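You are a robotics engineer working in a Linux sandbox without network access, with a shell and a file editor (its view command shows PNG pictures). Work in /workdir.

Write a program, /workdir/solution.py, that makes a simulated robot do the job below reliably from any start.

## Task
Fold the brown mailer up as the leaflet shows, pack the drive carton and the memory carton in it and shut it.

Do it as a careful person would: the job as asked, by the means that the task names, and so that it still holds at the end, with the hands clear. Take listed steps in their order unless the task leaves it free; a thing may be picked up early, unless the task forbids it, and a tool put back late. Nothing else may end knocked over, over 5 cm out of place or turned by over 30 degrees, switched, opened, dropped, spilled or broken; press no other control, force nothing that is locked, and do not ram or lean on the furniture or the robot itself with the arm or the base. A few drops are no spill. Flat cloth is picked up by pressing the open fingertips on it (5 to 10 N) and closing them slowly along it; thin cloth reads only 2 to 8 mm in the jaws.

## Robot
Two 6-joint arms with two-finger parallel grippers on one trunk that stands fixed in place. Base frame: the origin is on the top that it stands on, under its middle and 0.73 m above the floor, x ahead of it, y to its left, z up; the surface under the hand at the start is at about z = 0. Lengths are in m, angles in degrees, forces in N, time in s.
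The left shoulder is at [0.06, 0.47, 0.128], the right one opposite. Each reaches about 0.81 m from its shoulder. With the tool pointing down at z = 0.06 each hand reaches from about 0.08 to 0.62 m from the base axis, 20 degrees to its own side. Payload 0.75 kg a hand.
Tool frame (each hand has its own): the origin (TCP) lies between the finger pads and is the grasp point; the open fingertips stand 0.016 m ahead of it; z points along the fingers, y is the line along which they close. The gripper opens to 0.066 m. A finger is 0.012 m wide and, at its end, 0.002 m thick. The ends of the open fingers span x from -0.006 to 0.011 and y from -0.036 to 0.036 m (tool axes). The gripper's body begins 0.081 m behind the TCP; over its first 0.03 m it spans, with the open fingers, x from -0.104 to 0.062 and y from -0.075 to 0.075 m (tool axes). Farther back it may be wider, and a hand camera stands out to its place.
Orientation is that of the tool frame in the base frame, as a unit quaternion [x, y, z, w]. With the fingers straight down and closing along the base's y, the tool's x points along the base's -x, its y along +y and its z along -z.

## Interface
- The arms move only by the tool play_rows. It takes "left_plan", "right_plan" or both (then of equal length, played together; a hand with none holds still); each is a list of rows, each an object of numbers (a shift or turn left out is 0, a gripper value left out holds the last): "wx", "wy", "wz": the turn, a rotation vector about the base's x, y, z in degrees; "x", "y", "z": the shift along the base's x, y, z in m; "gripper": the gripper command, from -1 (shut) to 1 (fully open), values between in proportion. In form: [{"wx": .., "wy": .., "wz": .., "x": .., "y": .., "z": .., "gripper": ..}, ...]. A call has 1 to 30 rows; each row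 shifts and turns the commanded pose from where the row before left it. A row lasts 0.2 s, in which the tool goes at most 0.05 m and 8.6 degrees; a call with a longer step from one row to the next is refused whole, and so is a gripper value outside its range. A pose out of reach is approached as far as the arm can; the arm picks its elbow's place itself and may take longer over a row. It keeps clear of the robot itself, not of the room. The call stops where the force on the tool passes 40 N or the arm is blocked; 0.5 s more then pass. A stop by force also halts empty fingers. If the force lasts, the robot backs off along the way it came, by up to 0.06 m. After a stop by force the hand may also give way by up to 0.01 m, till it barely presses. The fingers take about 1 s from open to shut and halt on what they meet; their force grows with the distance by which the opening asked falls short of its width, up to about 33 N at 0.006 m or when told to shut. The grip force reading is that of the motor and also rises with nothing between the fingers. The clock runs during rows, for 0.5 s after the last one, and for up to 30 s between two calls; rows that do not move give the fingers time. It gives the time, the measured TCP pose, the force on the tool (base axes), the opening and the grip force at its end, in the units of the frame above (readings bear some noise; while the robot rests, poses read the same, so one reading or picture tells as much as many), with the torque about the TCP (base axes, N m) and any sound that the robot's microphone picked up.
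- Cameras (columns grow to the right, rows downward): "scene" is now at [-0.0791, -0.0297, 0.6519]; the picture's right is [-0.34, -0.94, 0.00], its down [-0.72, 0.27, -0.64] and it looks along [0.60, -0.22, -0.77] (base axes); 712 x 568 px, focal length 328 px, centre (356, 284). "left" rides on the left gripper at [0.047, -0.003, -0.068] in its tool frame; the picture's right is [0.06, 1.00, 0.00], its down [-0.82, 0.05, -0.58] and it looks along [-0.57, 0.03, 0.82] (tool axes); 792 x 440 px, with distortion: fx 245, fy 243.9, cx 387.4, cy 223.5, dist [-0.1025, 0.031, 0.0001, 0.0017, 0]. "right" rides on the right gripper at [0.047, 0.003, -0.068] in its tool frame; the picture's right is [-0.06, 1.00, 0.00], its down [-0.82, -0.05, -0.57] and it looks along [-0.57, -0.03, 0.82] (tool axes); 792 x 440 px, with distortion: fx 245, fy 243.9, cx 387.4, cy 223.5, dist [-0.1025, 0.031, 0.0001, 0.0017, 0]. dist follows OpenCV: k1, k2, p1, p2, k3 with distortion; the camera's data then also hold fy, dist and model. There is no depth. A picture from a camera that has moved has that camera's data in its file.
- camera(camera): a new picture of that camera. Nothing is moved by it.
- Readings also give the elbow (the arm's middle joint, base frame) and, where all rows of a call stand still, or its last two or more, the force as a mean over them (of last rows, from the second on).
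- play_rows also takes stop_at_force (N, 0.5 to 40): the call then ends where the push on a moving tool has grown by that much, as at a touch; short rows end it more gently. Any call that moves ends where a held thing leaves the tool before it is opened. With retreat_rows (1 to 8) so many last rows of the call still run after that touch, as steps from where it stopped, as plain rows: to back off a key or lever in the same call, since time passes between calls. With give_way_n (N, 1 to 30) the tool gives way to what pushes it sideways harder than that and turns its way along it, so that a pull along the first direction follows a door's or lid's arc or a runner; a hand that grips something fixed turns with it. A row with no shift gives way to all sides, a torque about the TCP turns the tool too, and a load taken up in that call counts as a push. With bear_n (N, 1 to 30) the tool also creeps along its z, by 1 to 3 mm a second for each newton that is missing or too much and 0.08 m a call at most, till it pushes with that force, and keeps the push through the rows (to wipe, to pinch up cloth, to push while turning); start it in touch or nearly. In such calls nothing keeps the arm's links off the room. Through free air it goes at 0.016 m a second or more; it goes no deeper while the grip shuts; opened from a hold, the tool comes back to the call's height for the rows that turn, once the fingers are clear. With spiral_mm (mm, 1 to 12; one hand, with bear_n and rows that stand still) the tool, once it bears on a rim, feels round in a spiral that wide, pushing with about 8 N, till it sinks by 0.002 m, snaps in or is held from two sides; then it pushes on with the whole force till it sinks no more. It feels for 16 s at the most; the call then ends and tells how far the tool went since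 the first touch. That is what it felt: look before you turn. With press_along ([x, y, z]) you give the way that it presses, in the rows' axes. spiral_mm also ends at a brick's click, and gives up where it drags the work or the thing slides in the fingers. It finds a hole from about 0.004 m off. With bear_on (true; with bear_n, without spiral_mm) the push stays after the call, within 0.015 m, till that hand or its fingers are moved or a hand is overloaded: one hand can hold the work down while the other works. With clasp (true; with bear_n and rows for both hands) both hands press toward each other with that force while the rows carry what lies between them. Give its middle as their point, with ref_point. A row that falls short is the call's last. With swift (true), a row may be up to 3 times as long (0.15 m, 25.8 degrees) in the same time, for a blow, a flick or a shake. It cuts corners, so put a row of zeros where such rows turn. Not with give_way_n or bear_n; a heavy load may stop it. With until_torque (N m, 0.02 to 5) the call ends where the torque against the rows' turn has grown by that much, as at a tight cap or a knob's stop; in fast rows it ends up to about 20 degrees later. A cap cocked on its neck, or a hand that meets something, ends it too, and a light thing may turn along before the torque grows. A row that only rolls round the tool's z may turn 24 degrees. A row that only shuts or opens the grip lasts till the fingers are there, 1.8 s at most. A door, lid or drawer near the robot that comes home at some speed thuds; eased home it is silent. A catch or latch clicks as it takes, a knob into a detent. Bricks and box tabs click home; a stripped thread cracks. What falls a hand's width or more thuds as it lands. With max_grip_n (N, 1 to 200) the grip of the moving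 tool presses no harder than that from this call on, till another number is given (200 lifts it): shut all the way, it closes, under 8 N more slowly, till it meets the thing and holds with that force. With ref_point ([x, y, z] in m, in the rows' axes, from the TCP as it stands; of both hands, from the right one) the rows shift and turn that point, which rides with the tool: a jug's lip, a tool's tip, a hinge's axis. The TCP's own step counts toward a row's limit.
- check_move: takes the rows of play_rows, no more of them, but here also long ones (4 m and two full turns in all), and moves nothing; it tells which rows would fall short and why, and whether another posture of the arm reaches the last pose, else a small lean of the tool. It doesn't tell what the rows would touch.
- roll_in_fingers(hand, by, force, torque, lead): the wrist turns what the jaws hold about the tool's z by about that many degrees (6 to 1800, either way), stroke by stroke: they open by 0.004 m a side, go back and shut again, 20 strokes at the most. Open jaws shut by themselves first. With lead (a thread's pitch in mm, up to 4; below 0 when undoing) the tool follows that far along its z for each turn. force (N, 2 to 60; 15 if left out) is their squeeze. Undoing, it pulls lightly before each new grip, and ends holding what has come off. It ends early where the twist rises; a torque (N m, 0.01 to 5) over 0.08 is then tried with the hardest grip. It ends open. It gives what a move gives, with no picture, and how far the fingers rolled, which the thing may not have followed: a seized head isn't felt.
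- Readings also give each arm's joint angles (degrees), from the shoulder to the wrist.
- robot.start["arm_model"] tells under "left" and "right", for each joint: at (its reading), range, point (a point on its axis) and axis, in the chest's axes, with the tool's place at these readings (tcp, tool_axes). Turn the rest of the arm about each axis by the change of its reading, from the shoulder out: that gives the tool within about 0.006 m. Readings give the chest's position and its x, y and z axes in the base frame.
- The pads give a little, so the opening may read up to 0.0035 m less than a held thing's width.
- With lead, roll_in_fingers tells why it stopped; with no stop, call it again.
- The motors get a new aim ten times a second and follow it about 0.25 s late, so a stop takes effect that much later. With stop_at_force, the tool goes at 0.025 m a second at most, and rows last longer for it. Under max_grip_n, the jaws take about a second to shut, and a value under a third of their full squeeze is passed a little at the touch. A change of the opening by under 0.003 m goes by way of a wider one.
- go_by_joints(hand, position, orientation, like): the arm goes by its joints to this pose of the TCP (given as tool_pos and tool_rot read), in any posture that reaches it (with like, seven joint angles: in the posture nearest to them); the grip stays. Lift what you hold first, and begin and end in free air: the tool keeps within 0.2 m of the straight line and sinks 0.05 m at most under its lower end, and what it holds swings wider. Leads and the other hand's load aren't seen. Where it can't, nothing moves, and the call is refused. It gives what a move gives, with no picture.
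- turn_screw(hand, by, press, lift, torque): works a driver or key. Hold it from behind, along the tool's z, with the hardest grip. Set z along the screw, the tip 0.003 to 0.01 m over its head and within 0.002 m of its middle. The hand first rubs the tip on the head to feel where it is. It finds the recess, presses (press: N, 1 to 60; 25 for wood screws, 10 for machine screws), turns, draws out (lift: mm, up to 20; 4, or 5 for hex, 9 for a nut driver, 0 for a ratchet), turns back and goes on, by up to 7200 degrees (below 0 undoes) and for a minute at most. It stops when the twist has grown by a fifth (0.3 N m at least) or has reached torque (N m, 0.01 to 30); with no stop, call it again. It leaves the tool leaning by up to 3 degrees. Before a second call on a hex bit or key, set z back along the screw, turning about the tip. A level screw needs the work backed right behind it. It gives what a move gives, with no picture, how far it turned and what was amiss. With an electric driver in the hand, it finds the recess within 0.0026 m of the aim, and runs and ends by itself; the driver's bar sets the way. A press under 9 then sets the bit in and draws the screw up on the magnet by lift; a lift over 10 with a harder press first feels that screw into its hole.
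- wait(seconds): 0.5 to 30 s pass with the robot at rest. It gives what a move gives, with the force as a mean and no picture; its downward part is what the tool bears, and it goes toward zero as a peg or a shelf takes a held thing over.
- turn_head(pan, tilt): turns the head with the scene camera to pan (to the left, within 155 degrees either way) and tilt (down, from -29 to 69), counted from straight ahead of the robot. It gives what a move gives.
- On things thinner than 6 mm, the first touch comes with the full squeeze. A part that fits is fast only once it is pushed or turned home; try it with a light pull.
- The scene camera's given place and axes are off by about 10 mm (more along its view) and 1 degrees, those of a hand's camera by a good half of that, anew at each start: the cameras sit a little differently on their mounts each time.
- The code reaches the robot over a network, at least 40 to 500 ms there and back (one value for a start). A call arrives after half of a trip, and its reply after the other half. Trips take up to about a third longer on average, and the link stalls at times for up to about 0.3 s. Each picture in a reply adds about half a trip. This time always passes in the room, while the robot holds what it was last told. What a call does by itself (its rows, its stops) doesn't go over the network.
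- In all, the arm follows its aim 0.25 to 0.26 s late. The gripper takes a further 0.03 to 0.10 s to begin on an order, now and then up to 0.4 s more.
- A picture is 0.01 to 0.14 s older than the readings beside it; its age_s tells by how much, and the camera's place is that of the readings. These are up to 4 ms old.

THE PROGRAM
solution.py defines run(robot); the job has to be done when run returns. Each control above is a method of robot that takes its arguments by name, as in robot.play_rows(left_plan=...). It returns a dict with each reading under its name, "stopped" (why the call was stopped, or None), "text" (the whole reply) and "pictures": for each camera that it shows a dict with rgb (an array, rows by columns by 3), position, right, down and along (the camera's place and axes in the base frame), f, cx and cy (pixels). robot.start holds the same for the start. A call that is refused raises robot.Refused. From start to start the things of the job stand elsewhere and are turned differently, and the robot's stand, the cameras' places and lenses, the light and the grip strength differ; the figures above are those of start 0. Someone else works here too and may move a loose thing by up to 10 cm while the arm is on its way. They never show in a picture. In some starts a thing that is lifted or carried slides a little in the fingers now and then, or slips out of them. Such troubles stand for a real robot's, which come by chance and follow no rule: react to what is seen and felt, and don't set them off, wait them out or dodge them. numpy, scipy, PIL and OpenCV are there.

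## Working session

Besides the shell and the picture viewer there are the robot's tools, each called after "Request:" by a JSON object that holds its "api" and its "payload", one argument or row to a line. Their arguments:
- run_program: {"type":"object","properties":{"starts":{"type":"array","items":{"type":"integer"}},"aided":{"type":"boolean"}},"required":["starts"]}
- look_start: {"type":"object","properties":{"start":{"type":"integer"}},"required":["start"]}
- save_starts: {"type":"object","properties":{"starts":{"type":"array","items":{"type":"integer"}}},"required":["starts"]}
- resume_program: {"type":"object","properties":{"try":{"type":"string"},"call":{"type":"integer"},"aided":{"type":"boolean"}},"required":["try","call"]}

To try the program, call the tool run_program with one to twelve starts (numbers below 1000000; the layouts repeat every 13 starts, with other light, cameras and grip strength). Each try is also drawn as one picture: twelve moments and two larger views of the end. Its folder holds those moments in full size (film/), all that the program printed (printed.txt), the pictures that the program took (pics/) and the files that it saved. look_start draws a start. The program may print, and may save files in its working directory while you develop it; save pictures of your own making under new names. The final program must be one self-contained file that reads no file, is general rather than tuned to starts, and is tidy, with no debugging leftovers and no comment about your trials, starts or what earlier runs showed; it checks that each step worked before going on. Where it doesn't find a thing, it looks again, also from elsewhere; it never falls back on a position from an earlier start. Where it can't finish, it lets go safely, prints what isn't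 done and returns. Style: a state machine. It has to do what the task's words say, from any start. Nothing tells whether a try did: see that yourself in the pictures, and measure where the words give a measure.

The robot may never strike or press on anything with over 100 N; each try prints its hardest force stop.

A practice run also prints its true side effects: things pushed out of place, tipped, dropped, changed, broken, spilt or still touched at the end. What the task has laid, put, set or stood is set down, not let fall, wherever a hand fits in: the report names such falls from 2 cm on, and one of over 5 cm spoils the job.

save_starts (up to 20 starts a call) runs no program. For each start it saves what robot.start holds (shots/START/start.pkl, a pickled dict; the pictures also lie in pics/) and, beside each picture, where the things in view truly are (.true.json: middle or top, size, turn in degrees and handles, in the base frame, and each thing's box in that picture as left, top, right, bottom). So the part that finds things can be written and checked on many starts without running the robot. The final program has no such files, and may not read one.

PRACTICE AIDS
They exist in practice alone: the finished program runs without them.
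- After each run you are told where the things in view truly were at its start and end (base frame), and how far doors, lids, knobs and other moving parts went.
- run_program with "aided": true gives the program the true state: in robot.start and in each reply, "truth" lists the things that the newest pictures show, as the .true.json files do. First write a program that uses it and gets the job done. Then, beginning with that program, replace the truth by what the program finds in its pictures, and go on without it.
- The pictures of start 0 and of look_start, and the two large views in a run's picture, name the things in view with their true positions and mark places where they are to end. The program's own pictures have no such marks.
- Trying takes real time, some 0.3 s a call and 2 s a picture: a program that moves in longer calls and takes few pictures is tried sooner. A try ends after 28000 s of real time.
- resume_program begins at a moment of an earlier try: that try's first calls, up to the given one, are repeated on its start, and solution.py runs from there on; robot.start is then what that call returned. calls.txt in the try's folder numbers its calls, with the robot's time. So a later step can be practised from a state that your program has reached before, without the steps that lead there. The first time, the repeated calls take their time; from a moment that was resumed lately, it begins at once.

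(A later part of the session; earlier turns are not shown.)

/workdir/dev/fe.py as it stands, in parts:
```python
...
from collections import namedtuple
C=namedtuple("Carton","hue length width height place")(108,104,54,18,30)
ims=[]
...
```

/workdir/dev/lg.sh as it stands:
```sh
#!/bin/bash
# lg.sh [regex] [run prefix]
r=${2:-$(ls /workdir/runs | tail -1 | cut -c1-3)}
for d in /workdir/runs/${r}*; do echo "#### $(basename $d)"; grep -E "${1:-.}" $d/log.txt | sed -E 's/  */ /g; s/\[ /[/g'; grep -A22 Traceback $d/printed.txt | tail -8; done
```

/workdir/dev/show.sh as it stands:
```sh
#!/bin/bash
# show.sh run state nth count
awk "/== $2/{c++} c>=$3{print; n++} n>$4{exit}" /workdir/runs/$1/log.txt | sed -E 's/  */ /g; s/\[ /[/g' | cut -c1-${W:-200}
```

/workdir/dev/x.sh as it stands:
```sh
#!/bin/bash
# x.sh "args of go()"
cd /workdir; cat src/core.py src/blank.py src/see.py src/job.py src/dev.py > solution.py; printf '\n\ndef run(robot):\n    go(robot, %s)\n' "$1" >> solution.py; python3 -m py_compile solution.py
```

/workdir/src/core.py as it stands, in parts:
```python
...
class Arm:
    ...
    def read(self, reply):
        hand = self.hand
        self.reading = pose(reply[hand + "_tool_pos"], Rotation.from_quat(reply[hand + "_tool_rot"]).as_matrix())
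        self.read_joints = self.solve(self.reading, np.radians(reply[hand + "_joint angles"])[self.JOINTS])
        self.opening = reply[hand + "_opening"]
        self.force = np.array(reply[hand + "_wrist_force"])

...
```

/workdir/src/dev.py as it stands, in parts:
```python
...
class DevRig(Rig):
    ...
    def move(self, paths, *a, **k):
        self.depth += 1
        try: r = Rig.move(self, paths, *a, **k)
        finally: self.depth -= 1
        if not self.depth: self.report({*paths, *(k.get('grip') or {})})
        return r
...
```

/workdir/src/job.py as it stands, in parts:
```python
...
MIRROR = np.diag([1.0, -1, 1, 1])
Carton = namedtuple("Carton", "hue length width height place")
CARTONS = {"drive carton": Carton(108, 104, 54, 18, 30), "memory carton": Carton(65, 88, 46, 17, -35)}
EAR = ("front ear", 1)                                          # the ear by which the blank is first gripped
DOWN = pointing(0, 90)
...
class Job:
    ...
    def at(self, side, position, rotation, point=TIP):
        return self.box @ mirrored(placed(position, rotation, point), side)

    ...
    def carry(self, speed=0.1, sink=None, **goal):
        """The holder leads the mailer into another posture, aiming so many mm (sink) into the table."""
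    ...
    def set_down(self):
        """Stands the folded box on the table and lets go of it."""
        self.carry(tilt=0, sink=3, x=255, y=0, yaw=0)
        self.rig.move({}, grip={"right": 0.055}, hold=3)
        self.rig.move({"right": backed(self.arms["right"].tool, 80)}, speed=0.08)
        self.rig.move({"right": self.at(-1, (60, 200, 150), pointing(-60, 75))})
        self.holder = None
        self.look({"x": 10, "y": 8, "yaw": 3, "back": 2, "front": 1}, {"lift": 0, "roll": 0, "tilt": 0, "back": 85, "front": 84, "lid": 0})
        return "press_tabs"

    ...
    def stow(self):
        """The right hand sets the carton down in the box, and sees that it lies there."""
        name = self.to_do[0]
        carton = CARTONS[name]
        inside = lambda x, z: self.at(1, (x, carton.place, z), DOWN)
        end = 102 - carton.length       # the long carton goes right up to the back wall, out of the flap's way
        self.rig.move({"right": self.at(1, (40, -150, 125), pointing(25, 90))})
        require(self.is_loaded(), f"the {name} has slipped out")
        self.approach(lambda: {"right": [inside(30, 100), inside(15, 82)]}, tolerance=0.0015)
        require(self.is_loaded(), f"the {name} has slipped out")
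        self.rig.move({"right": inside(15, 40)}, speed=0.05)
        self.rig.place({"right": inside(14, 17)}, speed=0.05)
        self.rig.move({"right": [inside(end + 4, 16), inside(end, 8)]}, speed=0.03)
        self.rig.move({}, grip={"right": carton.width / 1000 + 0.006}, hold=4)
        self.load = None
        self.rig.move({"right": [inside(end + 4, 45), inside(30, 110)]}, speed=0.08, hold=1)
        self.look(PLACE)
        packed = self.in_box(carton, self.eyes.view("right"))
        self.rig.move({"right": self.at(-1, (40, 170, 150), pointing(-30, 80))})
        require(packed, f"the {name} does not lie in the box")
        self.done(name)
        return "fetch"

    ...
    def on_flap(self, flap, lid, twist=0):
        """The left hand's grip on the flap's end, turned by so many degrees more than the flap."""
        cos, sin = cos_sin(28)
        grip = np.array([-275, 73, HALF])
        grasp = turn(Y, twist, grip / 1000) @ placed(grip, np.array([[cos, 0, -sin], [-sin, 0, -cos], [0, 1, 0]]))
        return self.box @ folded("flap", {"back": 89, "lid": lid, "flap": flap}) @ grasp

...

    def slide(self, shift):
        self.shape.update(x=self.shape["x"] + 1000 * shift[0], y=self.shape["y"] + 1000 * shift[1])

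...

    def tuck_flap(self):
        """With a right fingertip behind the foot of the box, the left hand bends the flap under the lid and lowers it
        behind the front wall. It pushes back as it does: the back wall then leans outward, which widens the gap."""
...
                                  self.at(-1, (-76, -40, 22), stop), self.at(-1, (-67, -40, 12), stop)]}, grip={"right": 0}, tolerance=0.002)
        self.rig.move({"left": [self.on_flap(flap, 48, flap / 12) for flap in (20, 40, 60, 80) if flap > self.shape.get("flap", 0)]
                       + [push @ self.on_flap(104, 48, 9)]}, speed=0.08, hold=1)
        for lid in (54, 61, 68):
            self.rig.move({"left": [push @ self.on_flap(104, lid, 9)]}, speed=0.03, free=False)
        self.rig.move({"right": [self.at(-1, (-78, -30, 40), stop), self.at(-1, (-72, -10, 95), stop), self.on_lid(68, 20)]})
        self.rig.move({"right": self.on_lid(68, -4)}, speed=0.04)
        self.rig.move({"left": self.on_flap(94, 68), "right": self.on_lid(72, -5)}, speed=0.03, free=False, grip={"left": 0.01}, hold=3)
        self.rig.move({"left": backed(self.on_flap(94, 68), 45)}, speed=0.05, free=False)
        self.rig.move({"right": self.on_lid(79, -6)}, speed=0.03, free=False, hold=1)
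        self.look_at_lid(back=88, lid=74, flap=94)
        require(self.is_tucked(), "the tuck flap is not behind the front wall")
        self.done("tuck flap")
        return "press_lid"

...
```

Request:
{"api": "run_program", "payload": {
  "starts": [42,43,44,45,54,47],
  "aided": true
}}

```text
start 42: the program ran to its end; ended at 776 s after 339 calls; force stops 0; side effects: none; picture: runs/097_start42/film.png
truly, at the start (base frame, m): brown mailer middle [0.349, 0.031, 0.002], turned 109.0 degrees; drive carton middle [0.272, -0.437, 0.013], turned 27.0 degrees; brown mailer inside top [0.345, 0.029, 0.003], turned 109.0 degrees; memory carton middle [0.228, -0.347, 0.013], turned 27.0 degrees; brown mailer front wall middle [0.434, 0.06, 0.002], turned to 0.0 degrees (shut 90.0, open 0.0); brown mailer back wall middle [0.263, 0.002, 0.002], turned to -0.0 degrees (shut 90.0, open 0.0); brown mailer left outer wall middle [0.39, -0.092, 0.002], turned to -0.0 degrees (shut 90.0, open 0.0); brown mailer right outer wall middle [0.307, 0.154, 0.002], turned to -0.0 degrees (shut 90.0, open 0.0); brown mailer left front ear middle [0.472, -0.056, 0.002], turned to -0.0 degrees (shut 90.0, open 0.0); brown mailer right front ear middle [0.395, 0.174, 0.002], turned to -0.0 degrees (shut 90.0, open 0.0); brown mailer left back ear middle [0.303, -0.113, 0.002], turned to 0.0 degrees (shut 90.0, open 0.0); brown mailer right back ear middle [0.226, 0.117, 0.002], turned to 0.0 degrees (shut 90.0, open 0.0); brown mailer left wall top middle [0.402, -0.126, 0.002], turned to 0.0 degrees (shut 90.0, open 0.0); brown mailer right wall top middle [0.296, 0.187, 0.002], turned to 0.0 degrees (shut 90.0, open 0.0); brown mailer lid middle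 [0.179, -0.027, 0.002], turned to -0.0 degrees (shut 90.0, open 0.0); brown mailer left inner wall middle [0.412, -0.158, 0.002], turned to 0.0 degrees (shut 90.0, open 0.0)
truly, at the end (base frame, m): brown mailer middle [0.249, -0.002, 0.002], turned 74.0 degrees; brown mailer right wall top middle [0.275, 0.09, 0.065], turned to 79.8 degrees (shut 90.0, open 0.0); order tray middle [0.25, -0.392, 0.006], turned 27.0 degrees; brown mailer left wall top middle [0.223, -0.093, 0.065], turned to 79.8 degrees (shut 90.0, open 0.0); brown mailer left front ear middle [0.258, -0.103, 0.035], turned to 89.8 degrees (shut 90.0, open 0.0); brown mailer right outer wall middle [0.276, 0.093, 0.033], turned to 89.6 degrees (shut 90.0, open 0.0); brown mailer right inner wall middle [0.274, 0.086, 0.035], turned to 99.4 degrees (shut 90.0, open 0.0); brown mailer right front ear middle [0.31, 0.08, 0.035], turned to 89.7 degrees (shut 90.0, open 0.0); brown mailer left outer wall middle [0.222, -0.096, 0.033], turned to 89.6 degrees (shut 90.0, open 0.0); brown mailer left inner wall middle [0.224, -0.09, 0.035], turned to 99.4 degrees (shut 90.0, open 0.0); brown mailer left lid wing middle [0.221, -0.085, 0.039], turned to 89.0 degrees (shut 90.0, open 0.0); brown mailer front wall middle [0.309, -0.019, 0.033], turned to 83.3 degrees (shut 90.0, open 0.0); brown mailer tuck flap middle [0.302, -0.017, 0.032], turned to 84.8 degrees (shut 90.0, open 0.0); brown mailer lid middle [0.246, -0.001, 0.062], turned to 94.3 degrees (shut 90.0, open 0.0); brown mailer back wall middle [0.191, 0.015, 0.033], turned to 88.0 degrees (shut 90.0, open 0.0)
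truly, parts that move: brown mailer front wall turns from 90 (shut) to 0 (open) degrees: 0 at the start, 0 to 89.5 on the way, 83.3 at the end; brown mailer back wall turns from 90 (shut) to 0 (open) degrees: -0 at the start, -0 to 126.1 on the way, 88 at the end; brown mailer left outer wall turns from 90 (shut) to 0 (open) degrees: -0 at the start, -1.6 to 90.5 on the way, 89.6 at the end; brown mailer right outer wall turns from 90 (shut) to 0 (open) degrees: -0 at the start, -5.6 to 90.5 on the way, 89.6 at the end; brown mailer left front ear turns from 90 (shut) to 0 (open) degrees: -0 at the start, -0.1 to 164.9 on the way, 89.8 at the end; brown mailer right front ear turns from 90 (shut) to 0 (open) degrees: -0 at the start, -0 to 158.1 on the way, 89.7 at the end; brown mailer left back ear turns from 90 (shut) to 0 (open) degrees: 0 at the start, 0 to 148.3 on the way, 89.5 at the end; brown mailer right back ear turns from 90 (shut) to 0 (open) degrees: 0 at the start, 0 to 159.4 on the way, 89.5 at the end
The mailer is folded, packed and shut.

start 43: the program ran to its end; ended at 740 s after 328 calls; force stops 0; side effects: none; picture: runs/097_start43/film.png
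truly, at the start (base frame, m): brown mailer middle [0.24, 0.087, 0.002], turned 93.0 degrees; drive carton middle [0.236, -0.3, 0.013], turned -154.0 degrees; brown mailer inside top [0.236, 0.087, 0.003], turned 93.0 degrees; memory carton middle [0.28, -0.39, 0.013], turned -154.0 degrees; brown mailer front wall middle [0.33, 0.092, 0.002], turned to 0.0 degrees (shut 90.0, open 0.0); brown mailer left front ear middle [0.336, -0.029, 0.002], turned to -0.0 degrees (shut 90.0, open 0.0); brown mailer left outer wall middle [0.247, -0.043, 0.002], turned to -0.0 degrees (shut 90.0, open 0.0); brown mailer left wall top middle [0.249, -0.077, 0.002], turned to 0.0 degrees (shut 90.0, open 0.0); brown mailer right front ear middle [0.322, 0.213, 0.002], turned to -0.0 degrees (shut 90.0, open 0.0); brown mailer left inner wall middle [0.251, -0.112, 0.002], turned to 0.0 degrees (shut 90.0, open 0.0); brown mailer back wall middle [0.149, 0.082, 0.002], turned to -0.0 degrees (shut 90.0, open 0.0); brown mailer right outer wall middle [0.232, 0.217, 0.002], turned to -0.0 degrees (shut 90.0, open 0.0); brown mailer left back ear middle [0.158, -0.039, 0.002], turned to 0.0 degrees (shut 90.0, open 0.0); brown mailer right wall top middle [0.23, 0.252, 0.002], turned to 0.0 degrees (shut 90.0, open 0.0); brown mailer right back ear middle [0.144, 0.203, 0.002], turned to 0.0 degrees (shut 90.0, open 0.0); order tray middle [0.258, -0.345, 0.006], turned -154.0 degrees
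truly, at the end (base frame, m): brown mailer middle [0.246, 0.001, 0.002], turned 76.0 degrees; order tray middle [0.258, -0.345, 0.006], turned -154.0 degrees; brown mailer right wall top middle [0.27, 0.094, 0.065], turned to 79.5 degrees (shut 90.0, open 0.0); brown mailer left wall top middle [0.223, -0.091, 0.065], turned to 81.6 degrees (shut 90.0, open 0.0); brown mailer right outer wall middle [0.271, 0.097, 0.033], turned to 89.6 degrees (shut 90.0, open 0.0); brown mailer left front ear middle [0.258, -0.1, 0.035], turned to 89.9 degrees (shut 90.0, open 0.0); brown mailer right inner wall middle [0.269, 0.09, 0.035], turned to 99.8 degrees (shut 90.0, open 0.0); brown mailer right front ear middle [0.305, 0.084, 0.035], turned to 89.8 degrees (shut 90.0, open 0.0); brown mailer left outer wall middle [0.222, -0.094, 0.033], turned to 89.6 degrees (shut 90.0, open 0.0); brown mailer left inner wall middle [0.224, -0.087, 0.035], turned to 97.6 degrees (shut 90.0, open 0.0); brown mailer left lid wing middle [0.222, -0.083, 0.039], turned to 89.0 degrees (shut 90.0, open 0.0); brown mailer lid middle [0.244, 0.002, 0.062], turned to 92.9 degrees (shut 90.0, open 0.0); brown mailer front wall middle [0.307, -0.014, 0.033], turned to 83.3 degrees (shut 90.0, open 0.0); brown mailer tuck flap middle [0.3, -0.012, 0.032], turned to 86.3 degrees (shut 90.0, open 0.0); brown mailer back wall middle [0.189, 0.016, 0.033], turned to 89.4 degrees (shut 90.0, open 0.0)
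truly, parts that move: brown mailer front wall turns from 90 (shut) to 0 (open) degrees: 0 at the start, 0 to 88.9 on the way, 83.3 at the end; brown mailer left front ear turns from 90 (shut) to 0 (open) degrees: -0 at the start, -1.4 to 164.7 on the way, 89.9 at the end; brown mailer left outer wall turns from 90 (shut) to 0 (open) degrees: -0 at the start, -0.3 to 90.4 on the way, 89.6 at the end; brown mailer left wall top turns from 90 (shut) to 0 (open) degrees: 0 at the start, 0 to 97.3 on the way, 81.6 at the end; brown mailer right front ear turns from 90 (shut) to 0 (open) degrees: -0 at the start, -0 to 153.8 on the way, 89.8 at the end; brown mailer left inner wall turns from 90 (shut) to 0 (open) degrees: 0 at the start, 0 to 110.4 on the way, 97.6 at the end; brown mailer back wall turns from 90 (shut) to 0 (open) degrees: -0 at the start, -0.1 to 129.6 on the way, 89.4 at the end; brown mailer right outer wall turns from 90 (shut) to 0 (open) degrees: -0 at the start, -6.8 to 90.4 on the way, 89.6 at the end
The mailer is folded, packed and shut.

start 44: the program ran to its end; ended at 727 s after 298 calls; force stops 0; side effects: none; picture: runs/097_start44/film.png
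truly, at the start (base frame, m): brown mailer middle [0.293, 0.042, 0.002], turned 109.0 degrees; drive carton middle [0.312, -0.38, 0.013], turned 166.0 degrees; brown mailer inside top [0.289, 0.041, 0.003], turned 109.0 degrees; memory carton middle [0.288, -0.477, 0.013], turned 166.0 degrees; brown mailer right front ear middle [0.338, 0.186, 0.002], turned to -0.0 degrees (shut 90.0, open 0.0); brown mailer right inner wall middle [0.229, 0.231, 0.002], turned to 0.0 degrees (shut 90.0, open 0.0); order tray middle [0.3, -0.429, 0.006], turned 166.0 degrees; brown mailer left inner wall middle [0.356, -0.146, 0.002], turned to 0.0 degrees (shut 90.0, open 0.0); brown mailer right wall top middle [0.24, 0.199, 0.002], turned to 0.0 degrees (shut 90.0, open 0.0); brown mailer left wall top middle [0.345, -0.114, 0.002], turned to 0.0 degrees (shut 90.0, open 0.0); brown mailer left back ear middle [0.247, -0.101, 0.002], turned to 0.0 degrees (shut 90.0, open 0.0); brown mailer left outer wall middle [0.334, -0.081, 0.002], turned to -0.0 degrees (shut 90.0, open 0.0); brown mailer right outer wall middle [0.251, 0.166, 0.002], turned to -0.0 degrees (shut 90.0, open 0.0); brown mailer left lid wing middle [0.157, -0.12, 0.002], turned to 0.0 degrees (shut 90.0, open 0.0); brown mailer left front ear middle [0.416, -0.044, 0.002], turned to -0.0 degrees (shut 90.0, open 0.0); brown mailer front wall middle [0.378, 0.071, 0.002], turned to 0.0 degrees (shut 90.0, open 0.0)
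truly, at the end (base frame, m): brown mailer middle [0.241, 0.004, 0.002], turned 78.0 degrees; brown mailer right wall top middle [0.261, 0.097, 0.065], turned to 80.4 degrees (shut 90.0, open 0.0); brown mailer left wall top middle [0.222, -0.089, 0.065], turned to 80.6 degrees (shut 90.0, open 0.0); brown mailer right outer wall middle [0.262, 0.1, 0.033], turned to 89.6 degrees (shut 90.0, open 0.0); order tray middle [0.3, -0.429, 0.006], turned 166.0 degrees; brown mailer right inner wall middle [0.26, 0.093, 0.035], turned to 98.9 degrees (shut 90.0, open 0.0); brown mailer left front ear middle [0.257, -0.097, 0.035], turned to 89.9 degrees (shut 90.0, open 0.0); brown mailer right front ear middle [0.297, 0.089, 0.035], turned to 89.9 degrees (shut 90.0, open 0.0); brown mailer left outer wall middle [0.221, -0.093, 0.033], turned to 89.6 degrees (shut 90.0, open 0.0); brown mailer left inner wall middle [0.223, -0.086, 0.035], turned to 98.6 degrees (shut 90.0, open 0.0); brown mailer lid middle [0.239, 0.004, 0.062], turned to 92.7 degrees (shut 90.0, open 0.0); brown mailer front wall middle [0.303, -0.009, 0.033], turned to 83.3 degrees (shut 90.0, open 0.0); brown mailer tuck flap middle [0.296, -0.008, 0.032], turned to 86.6 degrees (shut 90.0, open 0.0); brown mailer back wall middle [0.183, 0.016, 0.033], turned to 89.6 degrees (shut 90.0, open 0.0)
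truly, parts that move: brown mailer right front ear turns from 90 (shut) to 0 (open) degrees: -0 at the start, -0 to 158.9 on the way, 89.9 at the end; brown mailer right inner wall turns from 90 (shut) to 0 (open) degrees: 0 at the start, 0 to 109.5 on the way, 98.9 at the end; brown mailer left inner wall turns from 90 (shut) to 0 (open) degrees: 0 at the start, 0 to 109.1 on the way, 98.6 at the end; brown mailer right wall top turns from 90 (shut) to 0 (open) degrees: 0 at the start, 0 to 89.9 on the way, 80.4 at the end; brown mailer left wall top turns from 90 (shut) to 0 (open) degrees: 0 at the start, 0 to 99.5 on the way, 80.6 at the end; brown mailer left back ear turns from 90 (shut) to 0 (open) degrees: 0 at the start, 0 to 151.7 on the way, 89.5 at the end; brown mailer left outer wall turns from 90 (shut) to 0 (open) degrees: -0 at the start, -0.3 to 90.4 on the way, 89.6 at the end; brown mailer right outer wall turns from 90 (shut) to 0 (open) degrees: -0 at the start, -7.7 to 90.4 on the way, 89.6 at the end
The mailer is folded, packed and shut.

start 45: the program ran to its end; ended at 816 s after 346 calls; force stops 0; side effects: none; picture: runs/097_start45/film.png
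truly, at the start (base frame, m): brown mailer middle [0.252, 0.035, 0.002], turned 128.0 degrees; drive carton middle [0.238, -0.41, 0.013], turned 0.0 degrees; brown mailer inside top [0.249, 0.033, 0.003], turned 128.0 degrees; memory carton middle [0.238, -0.31, 0.013], turned 0.0 degrees; order tray middle [0.238, -0.36, 0.006], turned 0.0 degrees; brown mailer left inner wall middle [0.376, -0.121, 0.002], turned to 0.0 degrees (shut 90.0, open 0.0); brown mailer left wall top middle [0.355, -0.094, 0.002], turned to 0.0 degrees (shut 90.0, open 0.0); brown mailer left back ear middle [0.258, -0.115, 0.002], turned to 0.0 degrees (shut 90.0, open 0.0); brown mailer left lid wing middle [0.18, -0.163, 0.002], turned to 0.0 degrees (shut 90.0, open 0.0); brown mailer right front ear middle [0.247, 0.185, 0.002], turned to -0.0 degrees (shut 90.0, open 0.0); brown mailer left outer wall middle [0.333, -0.067, 0.002], turned to -0.0 degrees (shut 90.0, open 0.0)
truly, at the end (base frame, m): brown mailer middle [0.247, 0.003, 0.002], turned 83.0 degrees; order tray middle [0.238, -0.36, 0.006], turned 0.0 degrees; brown mailer right wall top middle [0.258, 0.097, 0.065], turned to 80.5 degrees (shut 90.0, open 0.0); brown mailer left wall top middle [0.235, -0.092, 0.065], turned to 81.5 degrees (shut 90.0, open 0.0); brown mailer right outer wall middle [0.259, 0.101, 0.033], turned to 89.6 degrees (shut 90.0, open 0.0); brown mailer right inner wall middle [0.258, 0.094, 0.035], turned to 98.8 degrees (shut 90.0, open 0.0); brown mailer right front ear middle [0.294, 0.093, 0.035], turned to 89.8 degrees (shut 90.0, open 0.0); brown mailer left front ear middle [0.271, -0.096, 0.035], turned to 89.8 degrees (shut 90.0, open 0.0); brown mailer left outer wall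 middle [0.235, -0.095, 0.033], turned to 89.6 degrees (shut 90.0, open 0.0); brown mailer left inner wall middle [0.235, -0.088, 0.035], turned to 97.7 degrees (shut 90.0, open 0.0); brown mailer lid middle [0.242, 0.003, 0.062], turned to 94.9 degrees (shut 90.0, open 0.0); brown mailer front wall middle [0.309, -0.005, 0.033], turned to 83.3 degrees (shut 90.0, open 0.0); brown mailer tuck flap middle [0.301, -0.004, 0.032], turned to 84.2 degrees (shut 90.0, open 0.0); brown mailer back wall middle [0.187, 0.01, 0.033], turned to 87.4 degrees (shut 90.0, open 0.0)
truly, parts that move: brown mailer left inner wall turns from 90 (shut) to 0 (open) degrees: 0 at the start, -0.1 to 108.3 on the way, 97.7 at the end; brown mailer left wall top turns from 90 (shut) to 0 (open) degrees: 0 at the start, 0 to 98.6 on the way, 81.5 at the end; brown mailer left back ear turns from 90 (shut) to 0 (open) degrees: 0 at the start, 0 to 148.7 on the way, 89.5 at the end; brown mailer left lid wing turns from 90 (shut) to 0 (open) degrees: 0 at the start, -0.1 to 97.6 on the way, 89 at the end; brown mailer right front ear turns from 90 (shut) to 0 (open) degrees: -0 at the start, -0 to 163.1 on the way, 89.8 at the end; brown mailer left outer wall turns from 90 (shut) to 0 (open) degrees: -0 at the start, -3.9 to 90.4 on the way, 89.6 at the end; brown mailer right wall top turns from 90 (shut) to 0 (open) degrees: 0 at the start, 0 to 89.7 on the way, 80.5 at the end; brown mailer right inner wall turns from 90 (shut) to 0 (open) degrees: 0 at the start, 0 to 109.5 on the way, 98.8 at the end
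The mailer is folded, packed and shut.

start 54: the program ran to its end; ended at 770 s after 313 calls; force stops 0; side effects: none; picture: runs/097_start54/film.png
truly, at the start (base frame, m): brown mailer middle [0.324, 0.054, 0.002], turned 74.0 degrees; drive carton middle [0.316, -0.419, 0.013], turned 103.0 degrees; brown mailer inside top [0.32, 0.056, 0.003], turned 74.0 degrees; memory carton middle [0.218, -0.441, 0.013], turned 103.0 degrees; brown mailer left outer wall middle [0.288, -0.071, 0.002], turned to -0.0 degrees (shut 90.0, open 0.0); brown mailer left back ear middle [0.205, -0.038, 0.002], turned to 0.0 degrees (shut 90.0, open 0.0); brown mailer back wall middle [0.236, 0.079, 0.002], turned to -0.0 degrees (shut 90.0, open 0.0); brown mailer left wall top middle [0.279, -0.104, 0.002], turned to 0.0 degrees (shut 90.0, open 0.0); brown mailer left front ear middle [0.376, -0.086, 0.002], turned to -0.0 degrees (shut 90.0, open 0.0); brown mailer front wall middle [0.41, 0.03, 0.002], turned to 0.0 degrees (shut 90.0, open 0.0); brown mailer left inner wall middle [0.269, -0.137, 0.002], turned to 0.0 degrees (shut 90.0, open 0.0); brown mailer left lid wing middle [0.12, -0.002, 0.002], turned to 0.0 degrees (shut 90.0, open 0.0); brown mailer lid middle [0.151, 0.104, 0.002], turned to -0.0 degrees (shut 90.0, open 0.0); brown mailer right outer wall middle [0.359, 0.18, 0.002], turned to -0.0 degrees (shut 90.0, open 0.0); brown mailer right back ear middle [0.271, 0.195, 0.002], turned to 0.0 degrees (shut 90.0, open 0.0); brown mailer right front ear middle [0.443, 0.147, 0.002], turned to -0.0 degrees (shut 90.0, open 0.0)
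truly, at the end (base frame, m): brown mailer middle [0.258, 0.006, 0.002], turned 83.0 degrees; brown mailer right wall top middle [0.269, 0.101, 0.065], turned to 80.9 degrees (shut 90.0, open 0.0); brown mailer right outer wall middle [0.269, 0.104, 0.033], turned to 89.6 degrees (shut 90.0, open 0.0); brown mailer right inner wall middle [0.269, 0.097, 0.035], turned to 98.4 degrees (shut 90.0, open 0.0); brown mailer right front ear middle [0.305, 0.096, 0.034], turned to 89.6 degrees (shut 90.0, open 0.0); brown mailer left wall top middle [0.247, -0.089, 0.065], turned to 84.3 degrees (shut 90.0, open 0.0); order tray middle [0.26, -0.431, 0.006], turned 103.0 degrees; brown mailer left outer wall middle [0.246, -0.092, 0.033], turned to 89.6 degrees (shut 90.0, open 0.0); brown mailer left inner wall middle [0.247, -0.085, 0.034], turned to 95.0 degrees (shut 90.0, open 0.0); brown mailer lid middle [0.254, 0.007, 0.062], turned to 94.4 degrees (shut 90.0, open 0.0); brown mailer back wall middle [0.198, 0.013, 0.033], turned to 87.9 degrees (shut 90.0, open 0.0); brown mailer tuck flap middle [0.312, 0.0, 0.032], turned to 84.6 degrees (shut 90.0, open 0.0); brown mailer front wall middle [0.32, -0.001, 0.033], turned to 83.5 degrees (shut 90.0, open 0.0)
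truly, parts that move: brown mailer left outer wall turns from 90 (shut) to 0 (open) degrees: -0 at the start, -1.4 to 90.4 on the way, 89.6 at the end; brown mailer left back ear turns from 90 (shut) to 0 (open) degrees: 0 at the start, 0 to 147.9 on the way, 89.5 at the end; brown mailer back wall turns from 90 (shut) to 0 (open) degrees: -0 at the start, -0.1 to 129.2 on the way, 87.9 at the end; brown mailer left wall top turns from 90 (shut) to 0 (open) degrees: 0 at the start, 0 to 98.5 on the way, 84.3 at the end; brown mailer left front ear turns from 90 (shut) to 0 (open) degrees: -0 at the start, -7.1 to 164.5 on the way, 89.7 at the end; brown mailer front wall turns from 90 (shut) to 0 (open) degrees: 0 at the start, 0 to 89.5 on the way, 83.5 at the end; brown mailer left inner wall turns from 90 (shut) to 0 (open) degrees: 0 at the start, 0 to 99.8 on the way, 95 at the end; brown mailer left lid wing turns from 90 (shut) to 0 (open) degrees: 0 at the start, -0.1 to 92.2 on the way, 89 at the end
The mailer is folded, packed and shut.

start 47: the program ran to its end; ended at 727 s after 327 calls; force stops 0; side effects: none; picture: runs/097_start47/film.png
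truly, at the start (base frame, m): brown mailer middle [0.331, 0.002, 0.002], turned 82.0 degrees; drive carton middle [0.315, -0.391, 0.013], turned 81.0 degrees; brown mailer inside top [0.327, 0.003, 0.003], turned 82.0 degrees; memory carton middle [0.216, -0.375, 0.013], turned 81.0 degrees; order tray middle [0.265, -0.383, 0.006], turned 81.0 degrees; brown mailer left inner wall middle [0.304, -0.195, 0.002], turned to 0.0 degrees (shut 90.0, open 0.0); brown mailer left wall top middle [0.309, -0.161, 0.002], turned to 0.0 degrees (shut 90.0, open 0.0); brown mailer right inner wall middle [0.357, 0.2, 0.002], turned to 0.0 degrees (shut 90.0, open 0.0); brown mailer left outer wall middle [0.313, -0.127, 0.002], turned to -0.0 degrees (shut 90.0, open 0.0); brown mailer left front ear middle [0.403, -0.13, 0.002], turned to -0.0 degrees (shut 90.0, open 0.0); brown mailer right wall top middle [0.353, 0.166, 0.002], turned to 0.0 degrees (shut 90.0, open 0.0); brown mailer left back ear middle [0.226, -0.106, 0.002], turned to 0.0 degrees (shut 90.0, open 0.0); brown mailer right outer wall middle [0.348, 0.131, 0.002], turned to -0.0 degrees (shut 90.0, open 0.0); brown mailer right front ear middle [0.435, 0.11, 0.002], turned to -0.0 degrees (shut 90.0, open 0.0); brown mailer right back ear middle [0.259, 0.134, 0.002], turned to 0.0 degrees (shut 90.0, open 0.0)
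truly, at the end (base frame, m): brown mailer middle [0.26, 0.002, 0.002], turned 80.0 degrees; brown mailer right wall top middle [0.276, 0.096, 0.065], turned to 80.8 degrees (shut 90.0, open 0.0); order tray middle [0.265, -0.383, 0.006], turned 81.0 degrees; brown mailer right outer wall middle [0.276, 0.1, 0.033], turned to 89.6 degrees (shut 90.0, open 0.0); brown mailer left wall top middle [0.243, -0.091, 0.065], turned to 82.7 degrees (shut 90.0, open 0.0); brown mailer right inner wall middle [0.275, 0.093, 0.035], turned to 98.4 degrees (shut 90.0, open 0.0); brown mailer right front ear middle [0.312, 0.09, 0.035], turned to 89.7 degrees (shut 90.0, open 0.0); brown mailer left front ear middle [0.279, -0.097, 0.035], turned to 89.8 degrees (shut 90.0, open 0.0); brown mailer left outer wall middle [0.243, -0.095, 0.033], turned to 89.6 degrees (shut 90.0, open 0.0); brown mailer left inner wall middle [0.244, -0.088, 0.034], turned to 96.6 degrees (shut 90.0, open 0.0); brown mailer left lid wing middle [0.24, -0.083, 0.039], turned to 89.0 degrees (shut 90.0, open 0.0); brown mailer lid middle [0.255, 0.003, 0.062], turned to 95.5 degrees (shut 90.0, open 0.0); brown mailer back wall middle [0.2, 0.013, 0.033], turned to 86.8 degrees (shut 90.0, open 0.0); brown mailer front wall middle [0.321, -0.008, 0.033], turned to 83.4 degrees (shut 90.0, open 0.0); brown mailer tuck flap middle [0.313, -0.007, 0.032], turned to 83.5 degrees (shut 90.0, open 0.0)
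truly, parts that move: brown mailer left inner wall turns from 90 (shut) to 0 (open) degrees: 0 at the start, 0 to 110.6 on the way, 96.6 at the end; brown mailer left wall top turns from 90 (shut) to 0 (open) degrees: 0 at the start, 0 to 99.1 on the way, 82.7 at the end; brown mailer right inner wall turns from 90 (shut) to 0 (open) degrees: 0 at the start, 0 to 104.7 on the way, 98.4 at the end; brown mailer left outer wall turns from 90 (shut) to 0 (open) degrees: -0 at the start, -3.8 to 90.4 on the way, 89.6 at the end; brown mailer left front ear turns from 90 (shut) to 0 (open) degrees: -0 at the start, -1.7 to 166.6 on the way, 89.8 at the end; brown mailer right wall top turns from 90 (shut) to 0 (open) degrees: 0 at the start, 0 to 89 on the way, 80.8 at the end; brown mailer left back ear turns from 90 (shut) to 0 (open) degrees: 0 at the start, 0 to 148.8 on the way, 89.5 at the end; brown mailer right outer wall turns from 90 (shut) to 0 (open) degrees: -0 at the start, -4.7 to 90.4 on the way, 89.6 at the end
stow: the drive carton does not lie in the box
The mailer is folded, packed and shut.
```

```bash
cd /workdir; for d in runs/097_*; do echo "## $d"; awk '/== tuck_flap/{f=1} /look_at_lid\+3/{print; exit} f' $d/log.txt | sed -E 's/  */ /g; s/\[ /[/g; s/^[0-9]+ //; s/mv tuck_flap//' | grep -v "^carton" | tr '\n' '|' | sed -E 's/\| ?true / T/g; s/ l0 r0//g;s/[rl]\.(in|top|S|fe|be|w)=[0-9-]+ ?//g' | tr '|' '\n' | cut -c1-150 | sed -n '2,6p;8p;$p'; done; dev/lg.sh "carton dri|== (stow|fold_wings|tuck_flap|press_lid)" 097 | cut -c1-60 | tr '\n' '|' | sed 's/####/\n/g' | sed -E 's/[0-9]+ carton dri//g; s/[0-9]+ == //g; s/ clock [0-9]+//g'
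```

```text
## runs/097_start42
+4 R[-66 41 11] e[1 1 -1] F[-5 10 -3] o0.0 T(251 4 y-23.0 t0)
+6 L[34 74 108] e[-1 1 0] F[-7 3 3] o3.3/22 T(244 3 y-20.4 t0) Flap=104
+9 L[37 74 97] e[-1 1 0] F[-10 4 3] o3.6/20 T(244 3 y-20.4 t0) Lid=57
+9 L[40 73 84] e[-1 0 -1] F[-9 4 4] o3.3/20 T(244 2 y-20.4 t0) Lid=64
+9 L[41 73 72] e[-2 0 1] F[-9 3 3] o3.3/20 T(243 2 y-20.4 t1 l-1 r0) Lid=70
+11 R[-31 1 84] e[-4 1 8] F[-4 1 11] o0.0 T(246 -2 y-17.5 t0)
look look_at_lid+3 fit 1.18 (239 -3 y-15.7 t0) err [-1 -1 0] [0 0 0] Lid=75/75 Flap=94/80
## runs/097_start43
+4 R[-70 43 14] e[-3 3 2] F[5 -15 0] o0.0 T(243 3 y-21.7 t0)
+6 L[37 78 106] e[3 5 -2] F[-12 2 2] o3.2/21 T(237 5 y-16.8 t1) Lid=50 Flap=100
+9 L[40 78 97] e[1 5 -1] F[-13 2 2] o3.7/21 T(237 4 y-16.3 t1) Lid=55
+9 L[43 78 84] e[1 5 -1] F[-13 2 3] o3.7/22 T(238 2 y-15.0 t2) Lid=62
+9 L[44 78 71] e[1 5 0] F[-14 2 3] o3.3/21 T(238 -0 y-14.5 t3) Lid=68
+11 R[-31 1 86] e[-4 1 10] F[-4 -1 11] o0.0 T(238 2 y-14.5 t4 l-1 r0)
look look_at_lid+3 fit 1.11 (250 1 y-14.7 t0) err [1 1 0] [0 0 0] Lid=71/71 Flap=96/95
## runs/097_start44
+4 R[-68 39 13] e[-1 -1 1] F[-2 4 6] o0.0 T(236 8 y-21.7 t1 l-1 r0) Lid=44
+6 L[36 76 108] e[2 3 -1] F[-9 2 1] o3.5/18 T(233 6 y-16.3 t0) Lid=49 Flap=102
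+9 L[39 75 98] e[1 2 0] F[-12 3 3] o3.8/19 T(233 4 y-15.7 t0) Lid=55
+9 L[42 75 84] e[0 2 -1] F[-12 4 3] o3.2/18 T(234 3 y-14.5 t0) Lid=62
+9 L[44 75 71] e[1 2 0] F[-12 5 5] o3.4/18 T(234 1 y-13.9 t1) Lid=68
+11 R[-27 0 84] e[-1 0 8] F[-3 2 9] o0.0 T(234 1 y-13.9 t1)
look look_at_lid+3 fit 1.12 (247 2 y-11.4 t0) err [0 -1 0] [0 0 1] Lid=71/71 Flap=96/96
## runs/097_start45
+4 R[-69 44 15] e[-2 4 3] F[5 -20 3] o0.2 T(240 10 y-19.9 t0)
+6 L[36 76 108] e[2 3 0] F[-6 1 0] o4.6/21 T(238 7 y-11.0 t0) Lid=48 Flap=99
+9 L[39 75 98] e[1 2 0] F[-8 2 3] o4.7/21 T(239 5 y-9.7 t0) Lid=54
+9 L[42 74 86] e[0 1 1] F[-9 3 3] o4.9/22 T(239 4 y-9.2 t1 l0 r1) Lid=61
+9 L[44 75 73] e[0 2 2] F[-9 3 5] o4.7/22 T(239 4 y-8.6 t1 l1 r1) Lid=68
+11 R[-30 0 86] e[-3 0 10] F[-3 -1 9] o0.2 T(237 2 y-7.5 t3 l0 r1)
look look_at_lid+3 fit 1.14 (250 1 y-7.6 t0) err [-1 0 0] [0 0 0] Lid=72/71 Flap=94/94
## runs/097_start47
+4 R[-68 41 12] e[-1 1 0] F[7 -26 0] o0.0 T(254 7 y-21.7 t1 l-1 r0)
+6 L[36 76 107] e[2 3 -2] F[-6 2 2] o4.7/20 T(252 8 y-13.9 t0) Lid=50 Flap=98
+9 L[38 76 96] e[0 3 -2] F[-9 2 3] o4.6/21 T(252 6 y-12.7 t0) Lid=56
+9 L[40 76 84] e[-1 3 -1] F[-10 3 2] o4.7/21 T(253 5 y-11.5 t0) Lid=63
+9 L[42 75 72] e[-1 2 1] F[-10 4 4] o4.7/21 T(254 4 y-11.0 t1 l0 r1) Lid=69
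+11 R[-28 2 87] e[-1 2 11] F[-3 3 12] o0.0 T(249 4 y-10.4 t3)
look look_at_lid+3 fit 1.12 (250 4 y-9.1 t0) err [-1 0 0] [0 0 1] Lid=76/75 Flap=93/78
## runs/097_start54
+4 R[-67 40 10] e[0 0 -2] F[-7 17 1] o0.0 T(245 4 y-21.7 t1 l-1 r0) Lid=44
+6 L[36 78 107] e[2 5 -1] F[-6 3 3] o4.1/18 T(243 4 y-13.9 t0) Lid=50 Flap=100
+9 L[39 77 97] e[0 4 -1] F[-10 3 3] o4.1/18 T(243 2 y-13.3 t0) Lid=55
+9 L[41 76 84] e[-1 3 0] F[-9 1 3] o4.1/19 T(244 -1 y-11.5 t0) Lid=62
+9 L[42 76 71] e[-1 3 0] F[-11 3 4] o4.1/18 T(245 -1 y-11.0 t0) Lid=69
+11 R[-28 0 83] e[-1 0 7] F[-2 3 9] o0.0 T(243 -2 y-11.0 t2 l-1 r0)
look look_at_lid+3 fit 1.19 (256 7 y-6.7 t0) err [0 -1 0] [0 0 0] Lid=72/72 Flap=94/94

 097_start42|stow| [8 30 90 1 1]| [-6 29 12 1 0]|stow|fold_wings| [-5 29 13 0 1]|tuck_flap| [-3 29 13 0 1]| [-1 29 13 1 5]| [-4 28 12 2 0]|press_lid|
 097_start43|stow| [12 32 94 1 1]| [-3 28 12 0 0]|stow|fold_wings| [-4 30 12 0 0]|tuck_flap| [-3 29 12 0 2]| [-1 29 13 1 6]| [-1 28 13 0 4]| [-4 29 12 0 0]|press_lid|
 097_start44|stow| [1 26 82 1 1]| [-5 28 12 2 0]|stow|fold_wings| [-4 28 13 2 1]| [-2 27 12 1 0]|tuck_flap| [-1 27 13 0 2]| [-2 27 12 0 0]|press_lid|
 097_start45|stow| [11 30 90 0 1]| [-2 29 12 1 0]|stow|fold_wings| [-3 32 12 2 0]|tuck_flap| [-1 31 12 2 1]| [-2 31 12 2 5]| [-1 31 12 1 3]| [-2 31 12 1 0]|press_lid|
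 097_start47|stow| [7 27 84 1 1]| [-2 29 12 2 0]|stow|fold_wings| [-2 31 12 3 0]|tuck_flap| [1 30 12 3 6]| [-1 30 13 2 3]| [-2 30 12 2 0]|press_lid|
 097_start54|stow| [1 29 86 1 0]| [-5 29 12 1 0]|stow|fold_wings| [-5 30 12 2 0]|tuck_flap| [-3 30 13 1 2]| [-4 30 12 1 0]|press_lid|
```

```bash
cd /workdir; for s in 43 45; do W=150 dev/show.sh 097_start$s fetch 1 20 | grep -v "fetch+2 \|fetch+3"; done;  W=150 dev/show.sh 097_start47 stow 1 30 | grep -v withdraw; grep -c "out of reach" runs/097_start54/log.txt; grep -E "fetch\+2[1-9]|carton mem" runs/097_start54/log.txt | tail -8 | sed -E 's/  */ /g; s/\[ /[/g'
```

```text
190 == fetch clock 492
196 mv fetch+11 R[-1 -293 132] e[0 -1 -2] F[4 6 3] o65.9
201 mv fetch+11 R[0 -290 78] e[4 2 4] F[1 0 -9] o65.9
206 mv fetch+21 R[-2 -291 40] e[3 2 2] F[1 1 -10] o65.9
207 mv fetch+22 R[-11 -296 9] e[-5 -3 -1] F[1 1 8] o65.9
208 mv fetch+24 R[-11 -297 9] e[-6 -3 -1] F[0 -1 6] o52.2
209 mv fetch+27 R[3 -290 124] e[9 4 0] F[3 2 -9] o52.2
209 == stow clock 517
210 mv stow+6 R[38 -151 126] e[-2 -1 1] F[-8 -12 -4] o52.2
214 mv stow+8 R[17 31 89] e[2 1 7] F[-8 -19 -6] o52.2
215 carton dri [12 32 94 1 1]
215 look stow+8 fit 1.23 (255 -2 y-0.4 t0 l0 r0) err [2 0 0] [0 0 0]
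216 mv stow+10 R[15 29 42] e[0 -1 2] F[1 3 6] o52.2
218 mv stow+11 R[14 31 18] e[0 1 1] F[-8 -20 1] o52.2
219 mv stow+12 R[4 28 10] e[6 -2 2] F[9 19 11] o52.2
220 mv stow+13 R[-2 29 8] e[0 -1 0] F[2 4 4] o59.9
221 mv stow+15 R[31 34 111] e[1 4 1] F[-12 -27 -7] o59.9
222 carton dri [-3 28 12 0 0]
222 look stow+16 fit 1.26 (254 -2 y-0.5 t0 l0 r0) err [0 0 0] [0 0 0]
208 == fetch clock 555
215 mv fetch+11 R[5 -403 137] e[3 1 3] F[2 3 -6] o65.8
219 mv fetch+11 R[1 -408 73] e[-3 0 -1] F[12 2 -2] o65.8
223 mv fetch+11 R[-6 -379 74] e[1 1 0] F[2 2 -9] o65.8
228 mv fetch+21 R[2 -377 41] e[5 1 3] F[5 0 -8] o65.8
229 mv fetch+22 R[-9 -378 9] e[-6 0 -1] F[0 -1 7] o65.8
230 mv fetch+24 R[-10 -378 8] e[-7 -1 -2] F[-2 -2 7] o52.0
231 mv fetch+27 R[5 -377 126] e[9 1 2] F[2 1 -9] o52.0
231 == stow clock 586
232 mv stow+6 R[39 -151 120] e[-1 -1 -5] F[-8 -12 -4] o52.0
236 mv stow+8 R[17 29 84] e[2 -1 2] F[-6 -12 -6] o52.0
237 carton dri [11 30 90 0 1]
237 look stow+8 fit 1.25 (255 -6 y-0.6 t0 l0 r0) err [0 -1 0] [0 0 0]
238 mv stow+10 R[16 30 49] e[1 0 9] F[0 3 5] o52.0
239 mv stow+11 R[13 30 18] e[-1 0 1] F[2 2 5] o52.0
240 mv stow+12 R[3 29 7] e[5 -1 -1] F[10 16 9] o51.9
241 mv stow+13 R[-2 30 6] e[0 0 -2] F[3 5 3] o60.3
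242 mv stow+15 R[31 31 114] e[1 1 4] F[-12 -24 -6] o60.3
243 carton dri [-2 29 12 1 0]
200 == stow clock 497
201 mv stow+6 R[39 -150 122] e[-1 0 -3] F[-10 -13 -6] o52.1
205 mv stow+8 R[15 29 81] e[0 -1 -1] F[10 21 2] o52.1
206 carton dri [7 27 84 1 1]
206 look stow+8 fit 1.19 (262 -3 y0.0 t0 l0 r0) err [2 -1 0] [0 0 0]
207 mv stow+10 R[13 28 47] e[-2 -2 7] F[4 7 6] o52.1
208 mv stow+11 R[13 29 18] e[-1 -1 1] F[-1 -4 5] o52.1
209 mv stow+12 R[4 30 9] e[6 0 1] F[12 19 10] o52.1
210 mv stow+13 R[0 30 7] e[2 0 -1] F[6 12 3] o60.0
211 mv stow+15 R[31 32 113] e[1 2 3] F[-16 -30 -9] o60.0
212 carton dri [-2 29 12 2 0]
212 look stow+16 fit 1.20 (256 -4 y-1.5 t0 l0 r0) err [0 0 0] [0 0 1]
214 mv stow+18 R[40 -171 152] e[0 -1 2] F[9 14 4] o60.0
PRINT stow: the drive carton does not lie in the box
214 == recover clock 523
219 look recover+25 fit 1.23 (258 -5 y-1.7 t0 l0 r0) err [2 0 0] [0 0 0]
219 == press_tabs clock 528
219 == fetch clock 528
220 mv fetch+2 L[20 287 193] e[1 -3 3] F[-9 4 -7] o55.1 R[35 -281 187] e[0 -2 -3] F[1 0 7] o60.0
221 look fetch+3 fit 1.23 (258 -4 y-1.8 t0 l0 r0) err [2 0 0] [0 0 0]
223 mv search+5 R[14 -323 193] e[2 2 3] F[-11 -7 -9] o60.0
225 mv search+5 R[33 -14 162] e[0 0 -8] F[-15 -28 -11] o60.0
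227 mv fetch+11 R[11 30 133] e[0 0 -1] F[-11 -27 -8] o66.3
230 == fetch clock 549
231 mv fetch+2 L[16 293 187] e[-2 3 -3] F[10 -6 6] o55.1 R[36 -280 189] e[0 0 -1] F[-8 -7 -10] o66.3
0
237 mv fetch+27 R[-9 -415 123] e[5 1 -1] F[1 0 -10] o46.6
242 carton mem [-1 -35 82 -2 14]
248 carton mem [-2 -36 12 -1 0]
267 carton mem [0 -34 12 0 0]
286 carton mem [0 -36 12 0 0]
290 carton mem [-1 -36 12 0 0]
292 carton mem [1 -36 11 0 2]
296 carton mem [0 -36 12 0 0]
```

```bash
cd /workdir; python3 - <<'E'
s=open('src/job.py').read()
def rep(a,b):
    global s
    assert s.count(a)==1,a
    s=s.replace(a,b)
rep('''Carton = namedtuple("Carton", "hue length width height place")
CARTONS = {"drive carton": Carton(108, 104, 54, 18, 30), "memory carton": Carton(65, 88, 46, 17, -35)}
''','''Carton = namedtuple("Carton", "hue length width height x y")    # x, y: where in the box the hand is to leave it
CARTONS = {"drive carton": Carton(108, 104, 54, 18, -10, 30), "memory carton": Carton(65, 88, 46, 17, 3, -35)}
''')
rep('''        """The right hand sets the carton down in the box, and sees that it lies there."""''','''        """The right hand sets the carton down against the back wall, out of the flap's way, and sees that it lies there."""''')
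rep('(x, carton.place, z)','(x, carton.y, z)')
rep('''        end = 102 - carton.length       # the long carton goes right up to the back wall, out of the flap's way
''','')
rep('[inside(end + 4, 16), inside(end, 8)]','[inside(carton.x + 4, 16), inside(carton.x, 8)]')
rep('[inside(end + 4, 45), inside(30, 110)]','[inside(carton.x + 6, 45), inside(30, 110)]')
a=s.index('    def slide(self, shift):'); b=s.index('    def tuck_flap(self):')
s=s[:a]+s[b:]
rep('''self.at(-1, (-76, -40, 22), stop), self.at(-1, (-67, -40, 12), stop)]''','''self.at(-1, (-76, -62, 22), stop), self.at(-1, (-67, -62, 12), stop)]''')
rep('''        for lid in (54, 61, 68):
            self.rig.move({"left": [push @ self.on_flap(104, lid, 9)]}, speed=0.03, free=False)
''','''        self.rig.move({"left": [push @ self.on_flap(104, lid, 9) for lid in (54, 61, 68)]}, speed=0.03, free=False)
''')
rep('self.at(-1, (-78, -30, 40), stop), self.at(-1, (-72, -10, 95), stop)','self.at(-1, (-78, -50, 40), stop), self.at(-1, (-72, -15, 95), stop)')
rep('self.carry(tilt=0, sink=3, x=255, y=0, yaw=0)','self.carry(tilt=0, sink=3, x=262, y=0, yaw=0)')
open('src/job.py','w').write(s)
E
sed -i 's/"hue length width height place")(108,104,54,18,30)/"hue length width height")(108,104,54,18)/' dev/fe.py; dev/x.sh ""; GAP=.015 python3 dev/dry.py 2>&1 | tail -32; sed -n '/def tuck_flap/,/def look_at_lid/p' src/job.py
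```

```text
5 WARN survey+17 left elbow 501 right elbow 501
11 WARN survey+19 left elbow 501 right elbow 501
37 WARN grip_front+8 l.cam/l.fe
38 WARN grip_front+9 l.cam/l.fe
39 WARN grip_front+11 l.cam/l.fe
42 WARN raise_back+7 right body low 10
76 WARN seat_tabs+6 gap 3 L.d405/R.wrist row 7/11
77 WARN seat_tabs+8 gap 8 L.d405/R.wrist row 0/8
82 WARN hand_over+7 left elbow 523
85 WARN push_ear+14 l.cam/l.w l.rail/l.w
106 WARN seat_tabs+6 gap 10 L.rail/R.rail row 7/10
110 WARN leave_wall+5 left elbow 502
138 WARN stow+11 r.cam/Lid
139 WARN stow+12 r.cam/Lid
140 WARN stow+14 r.cam/Lid
143 WARN fetch+11 right elbow 526
144 WARN fetch+11 right elbow 522
145 WARN fetch+21 right elbow 504
148 WARN fetch+27 right elbow 524
149 WARN stow+5 right elbow 516
158 WARN fold_wings+6 left elbow 502 right elbow 502
161 WARN fold_wings+12 gap 8 L.d405/R.d405 row 5/24
162 WARN fold_wings+14 gap 14 L.rail/R.rail row 5/15
175 WARN tuck_flap+4 right post right elbow 499
176 WARN tuck_flap+4 right post
177 WARN tuck_flap+6 gap 13 L.cam/R.d405 row 8/27
179 WARN tuck_flap+9 right post
180 WARN tuck_flap+10 r.rail/Flap r.rail/Lid
181 WARN tuck_flap+11 r.rail/Flap
183 WARN tuck_flap+13 r.rail/Flap
PRINT The mailer is folded, packed and shut.

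    def tuck_flap(self):
        """With a right fingertip behind the foot of the box, the left hand bends the flap under the lid and lowers it
        behind the front wall. It pushes back as it does: the back wall then leans outward, which widens the gap."""
        stop, push = pointing(-18, 62), pose(-0.008 * self.box[:3, 0])
        self.rig.place({"right": [self.at(-1, (-40, 170, 130), pointing(-60, 70)), self.at(-1, (-85, 110, 70), stop),
                                  self.at(-1, (-76, -62, 22), stop), self.at(-1, (-67, -62, 12), stop)]}, grip={"right": 0}, tolerance=0.002)
        self.rig.move({"left": [self.on_flap(flap, 48, flap / 12) for flap in (20, 40, 60, 80) if flap > self.shape.get("flap", 0)]
                       + [push @ self.on_flap(104, 48, 9)]}, speed=0.08, hold=1)
        self.rig.move({"left": [push @ self.on_flap(104, lid, 9) for lid in (54, 61, 68)]}, speed=0.03, free=False)
        self.rig.move({"right": [self.at(-1, (-78, -50, 40), stop), self.at(-1, (-72, -15, 95), stop), self.on_lid(68, 20)]})
        self.rig.move({"right": self.on_lid(68, -4)}, speed=0.04)
        self.rig.move({"left": self.on_flap(94, 68), "right": self.on_lid(72, -5)}, speed=0.03, free=False, grip={"left": 0.01}, hold=3)
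        self.rig.move({"left": backed(self.on_flap(94, 68), 45)}, speed=0.05, free=False)
        self.rig.move({"right": self.on_lid(79, -6)}, speed=0.03, free=False, hold=1)
        self.look_at_lid(back=88, lid=74, flap=94)
        require(self.is_tucked(), "the tuck flap is not behind the front wall")
        self.done("tuck flap")
        return "press_lid"

    def look_at_lid(self, **expect):
```

```bash
cd /workdir; sed -i 's/pointing(-18, 62), pose/pointing(-5, 63), pose/; s/(-76, -62, 22)/(-76, -58, 22)/; s/(-67, -62, 12)/(-67, -58, 12)/' src/job.py; dev/x.sh ""; GAP=.025 python3 dev/dry.py 2>&1 | tail -9; grep -n -A4 "== tuck_flap" /tmp/dry/log.txt | sed -E 's/  */ /g; s/\[ /[/g' | cut -c1-200 | grep mv
```

```text
164 WARN leave_lid+4 gap 21 L.rail/R.rail row 0/5
175 WARN tuck_flap+4 right post right elbow 499
176 WARN tuck_flap+4 right post
179 WARN tuck_flap+9 right post
180 WARN tuck_flap+10 r.rail/Flap r.rail/Lid
181 WARN tuck_flap+11 r.rail/Flap
183 WARN tuck_flap+13 r.rail/Flap
PRINT The mailer is folded, packed and shut.

235-176 mv tuck_flap+4 R[-67 58 12] e[0 0 0] F[0 0 0] o0.0 [85 56 42 -27 88 102]
236-177 mv tuck_flap+6 L[34 73 109] e[0 0 0] F[0 0 16] o0.0 [38 14 119 87 52 32]
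```

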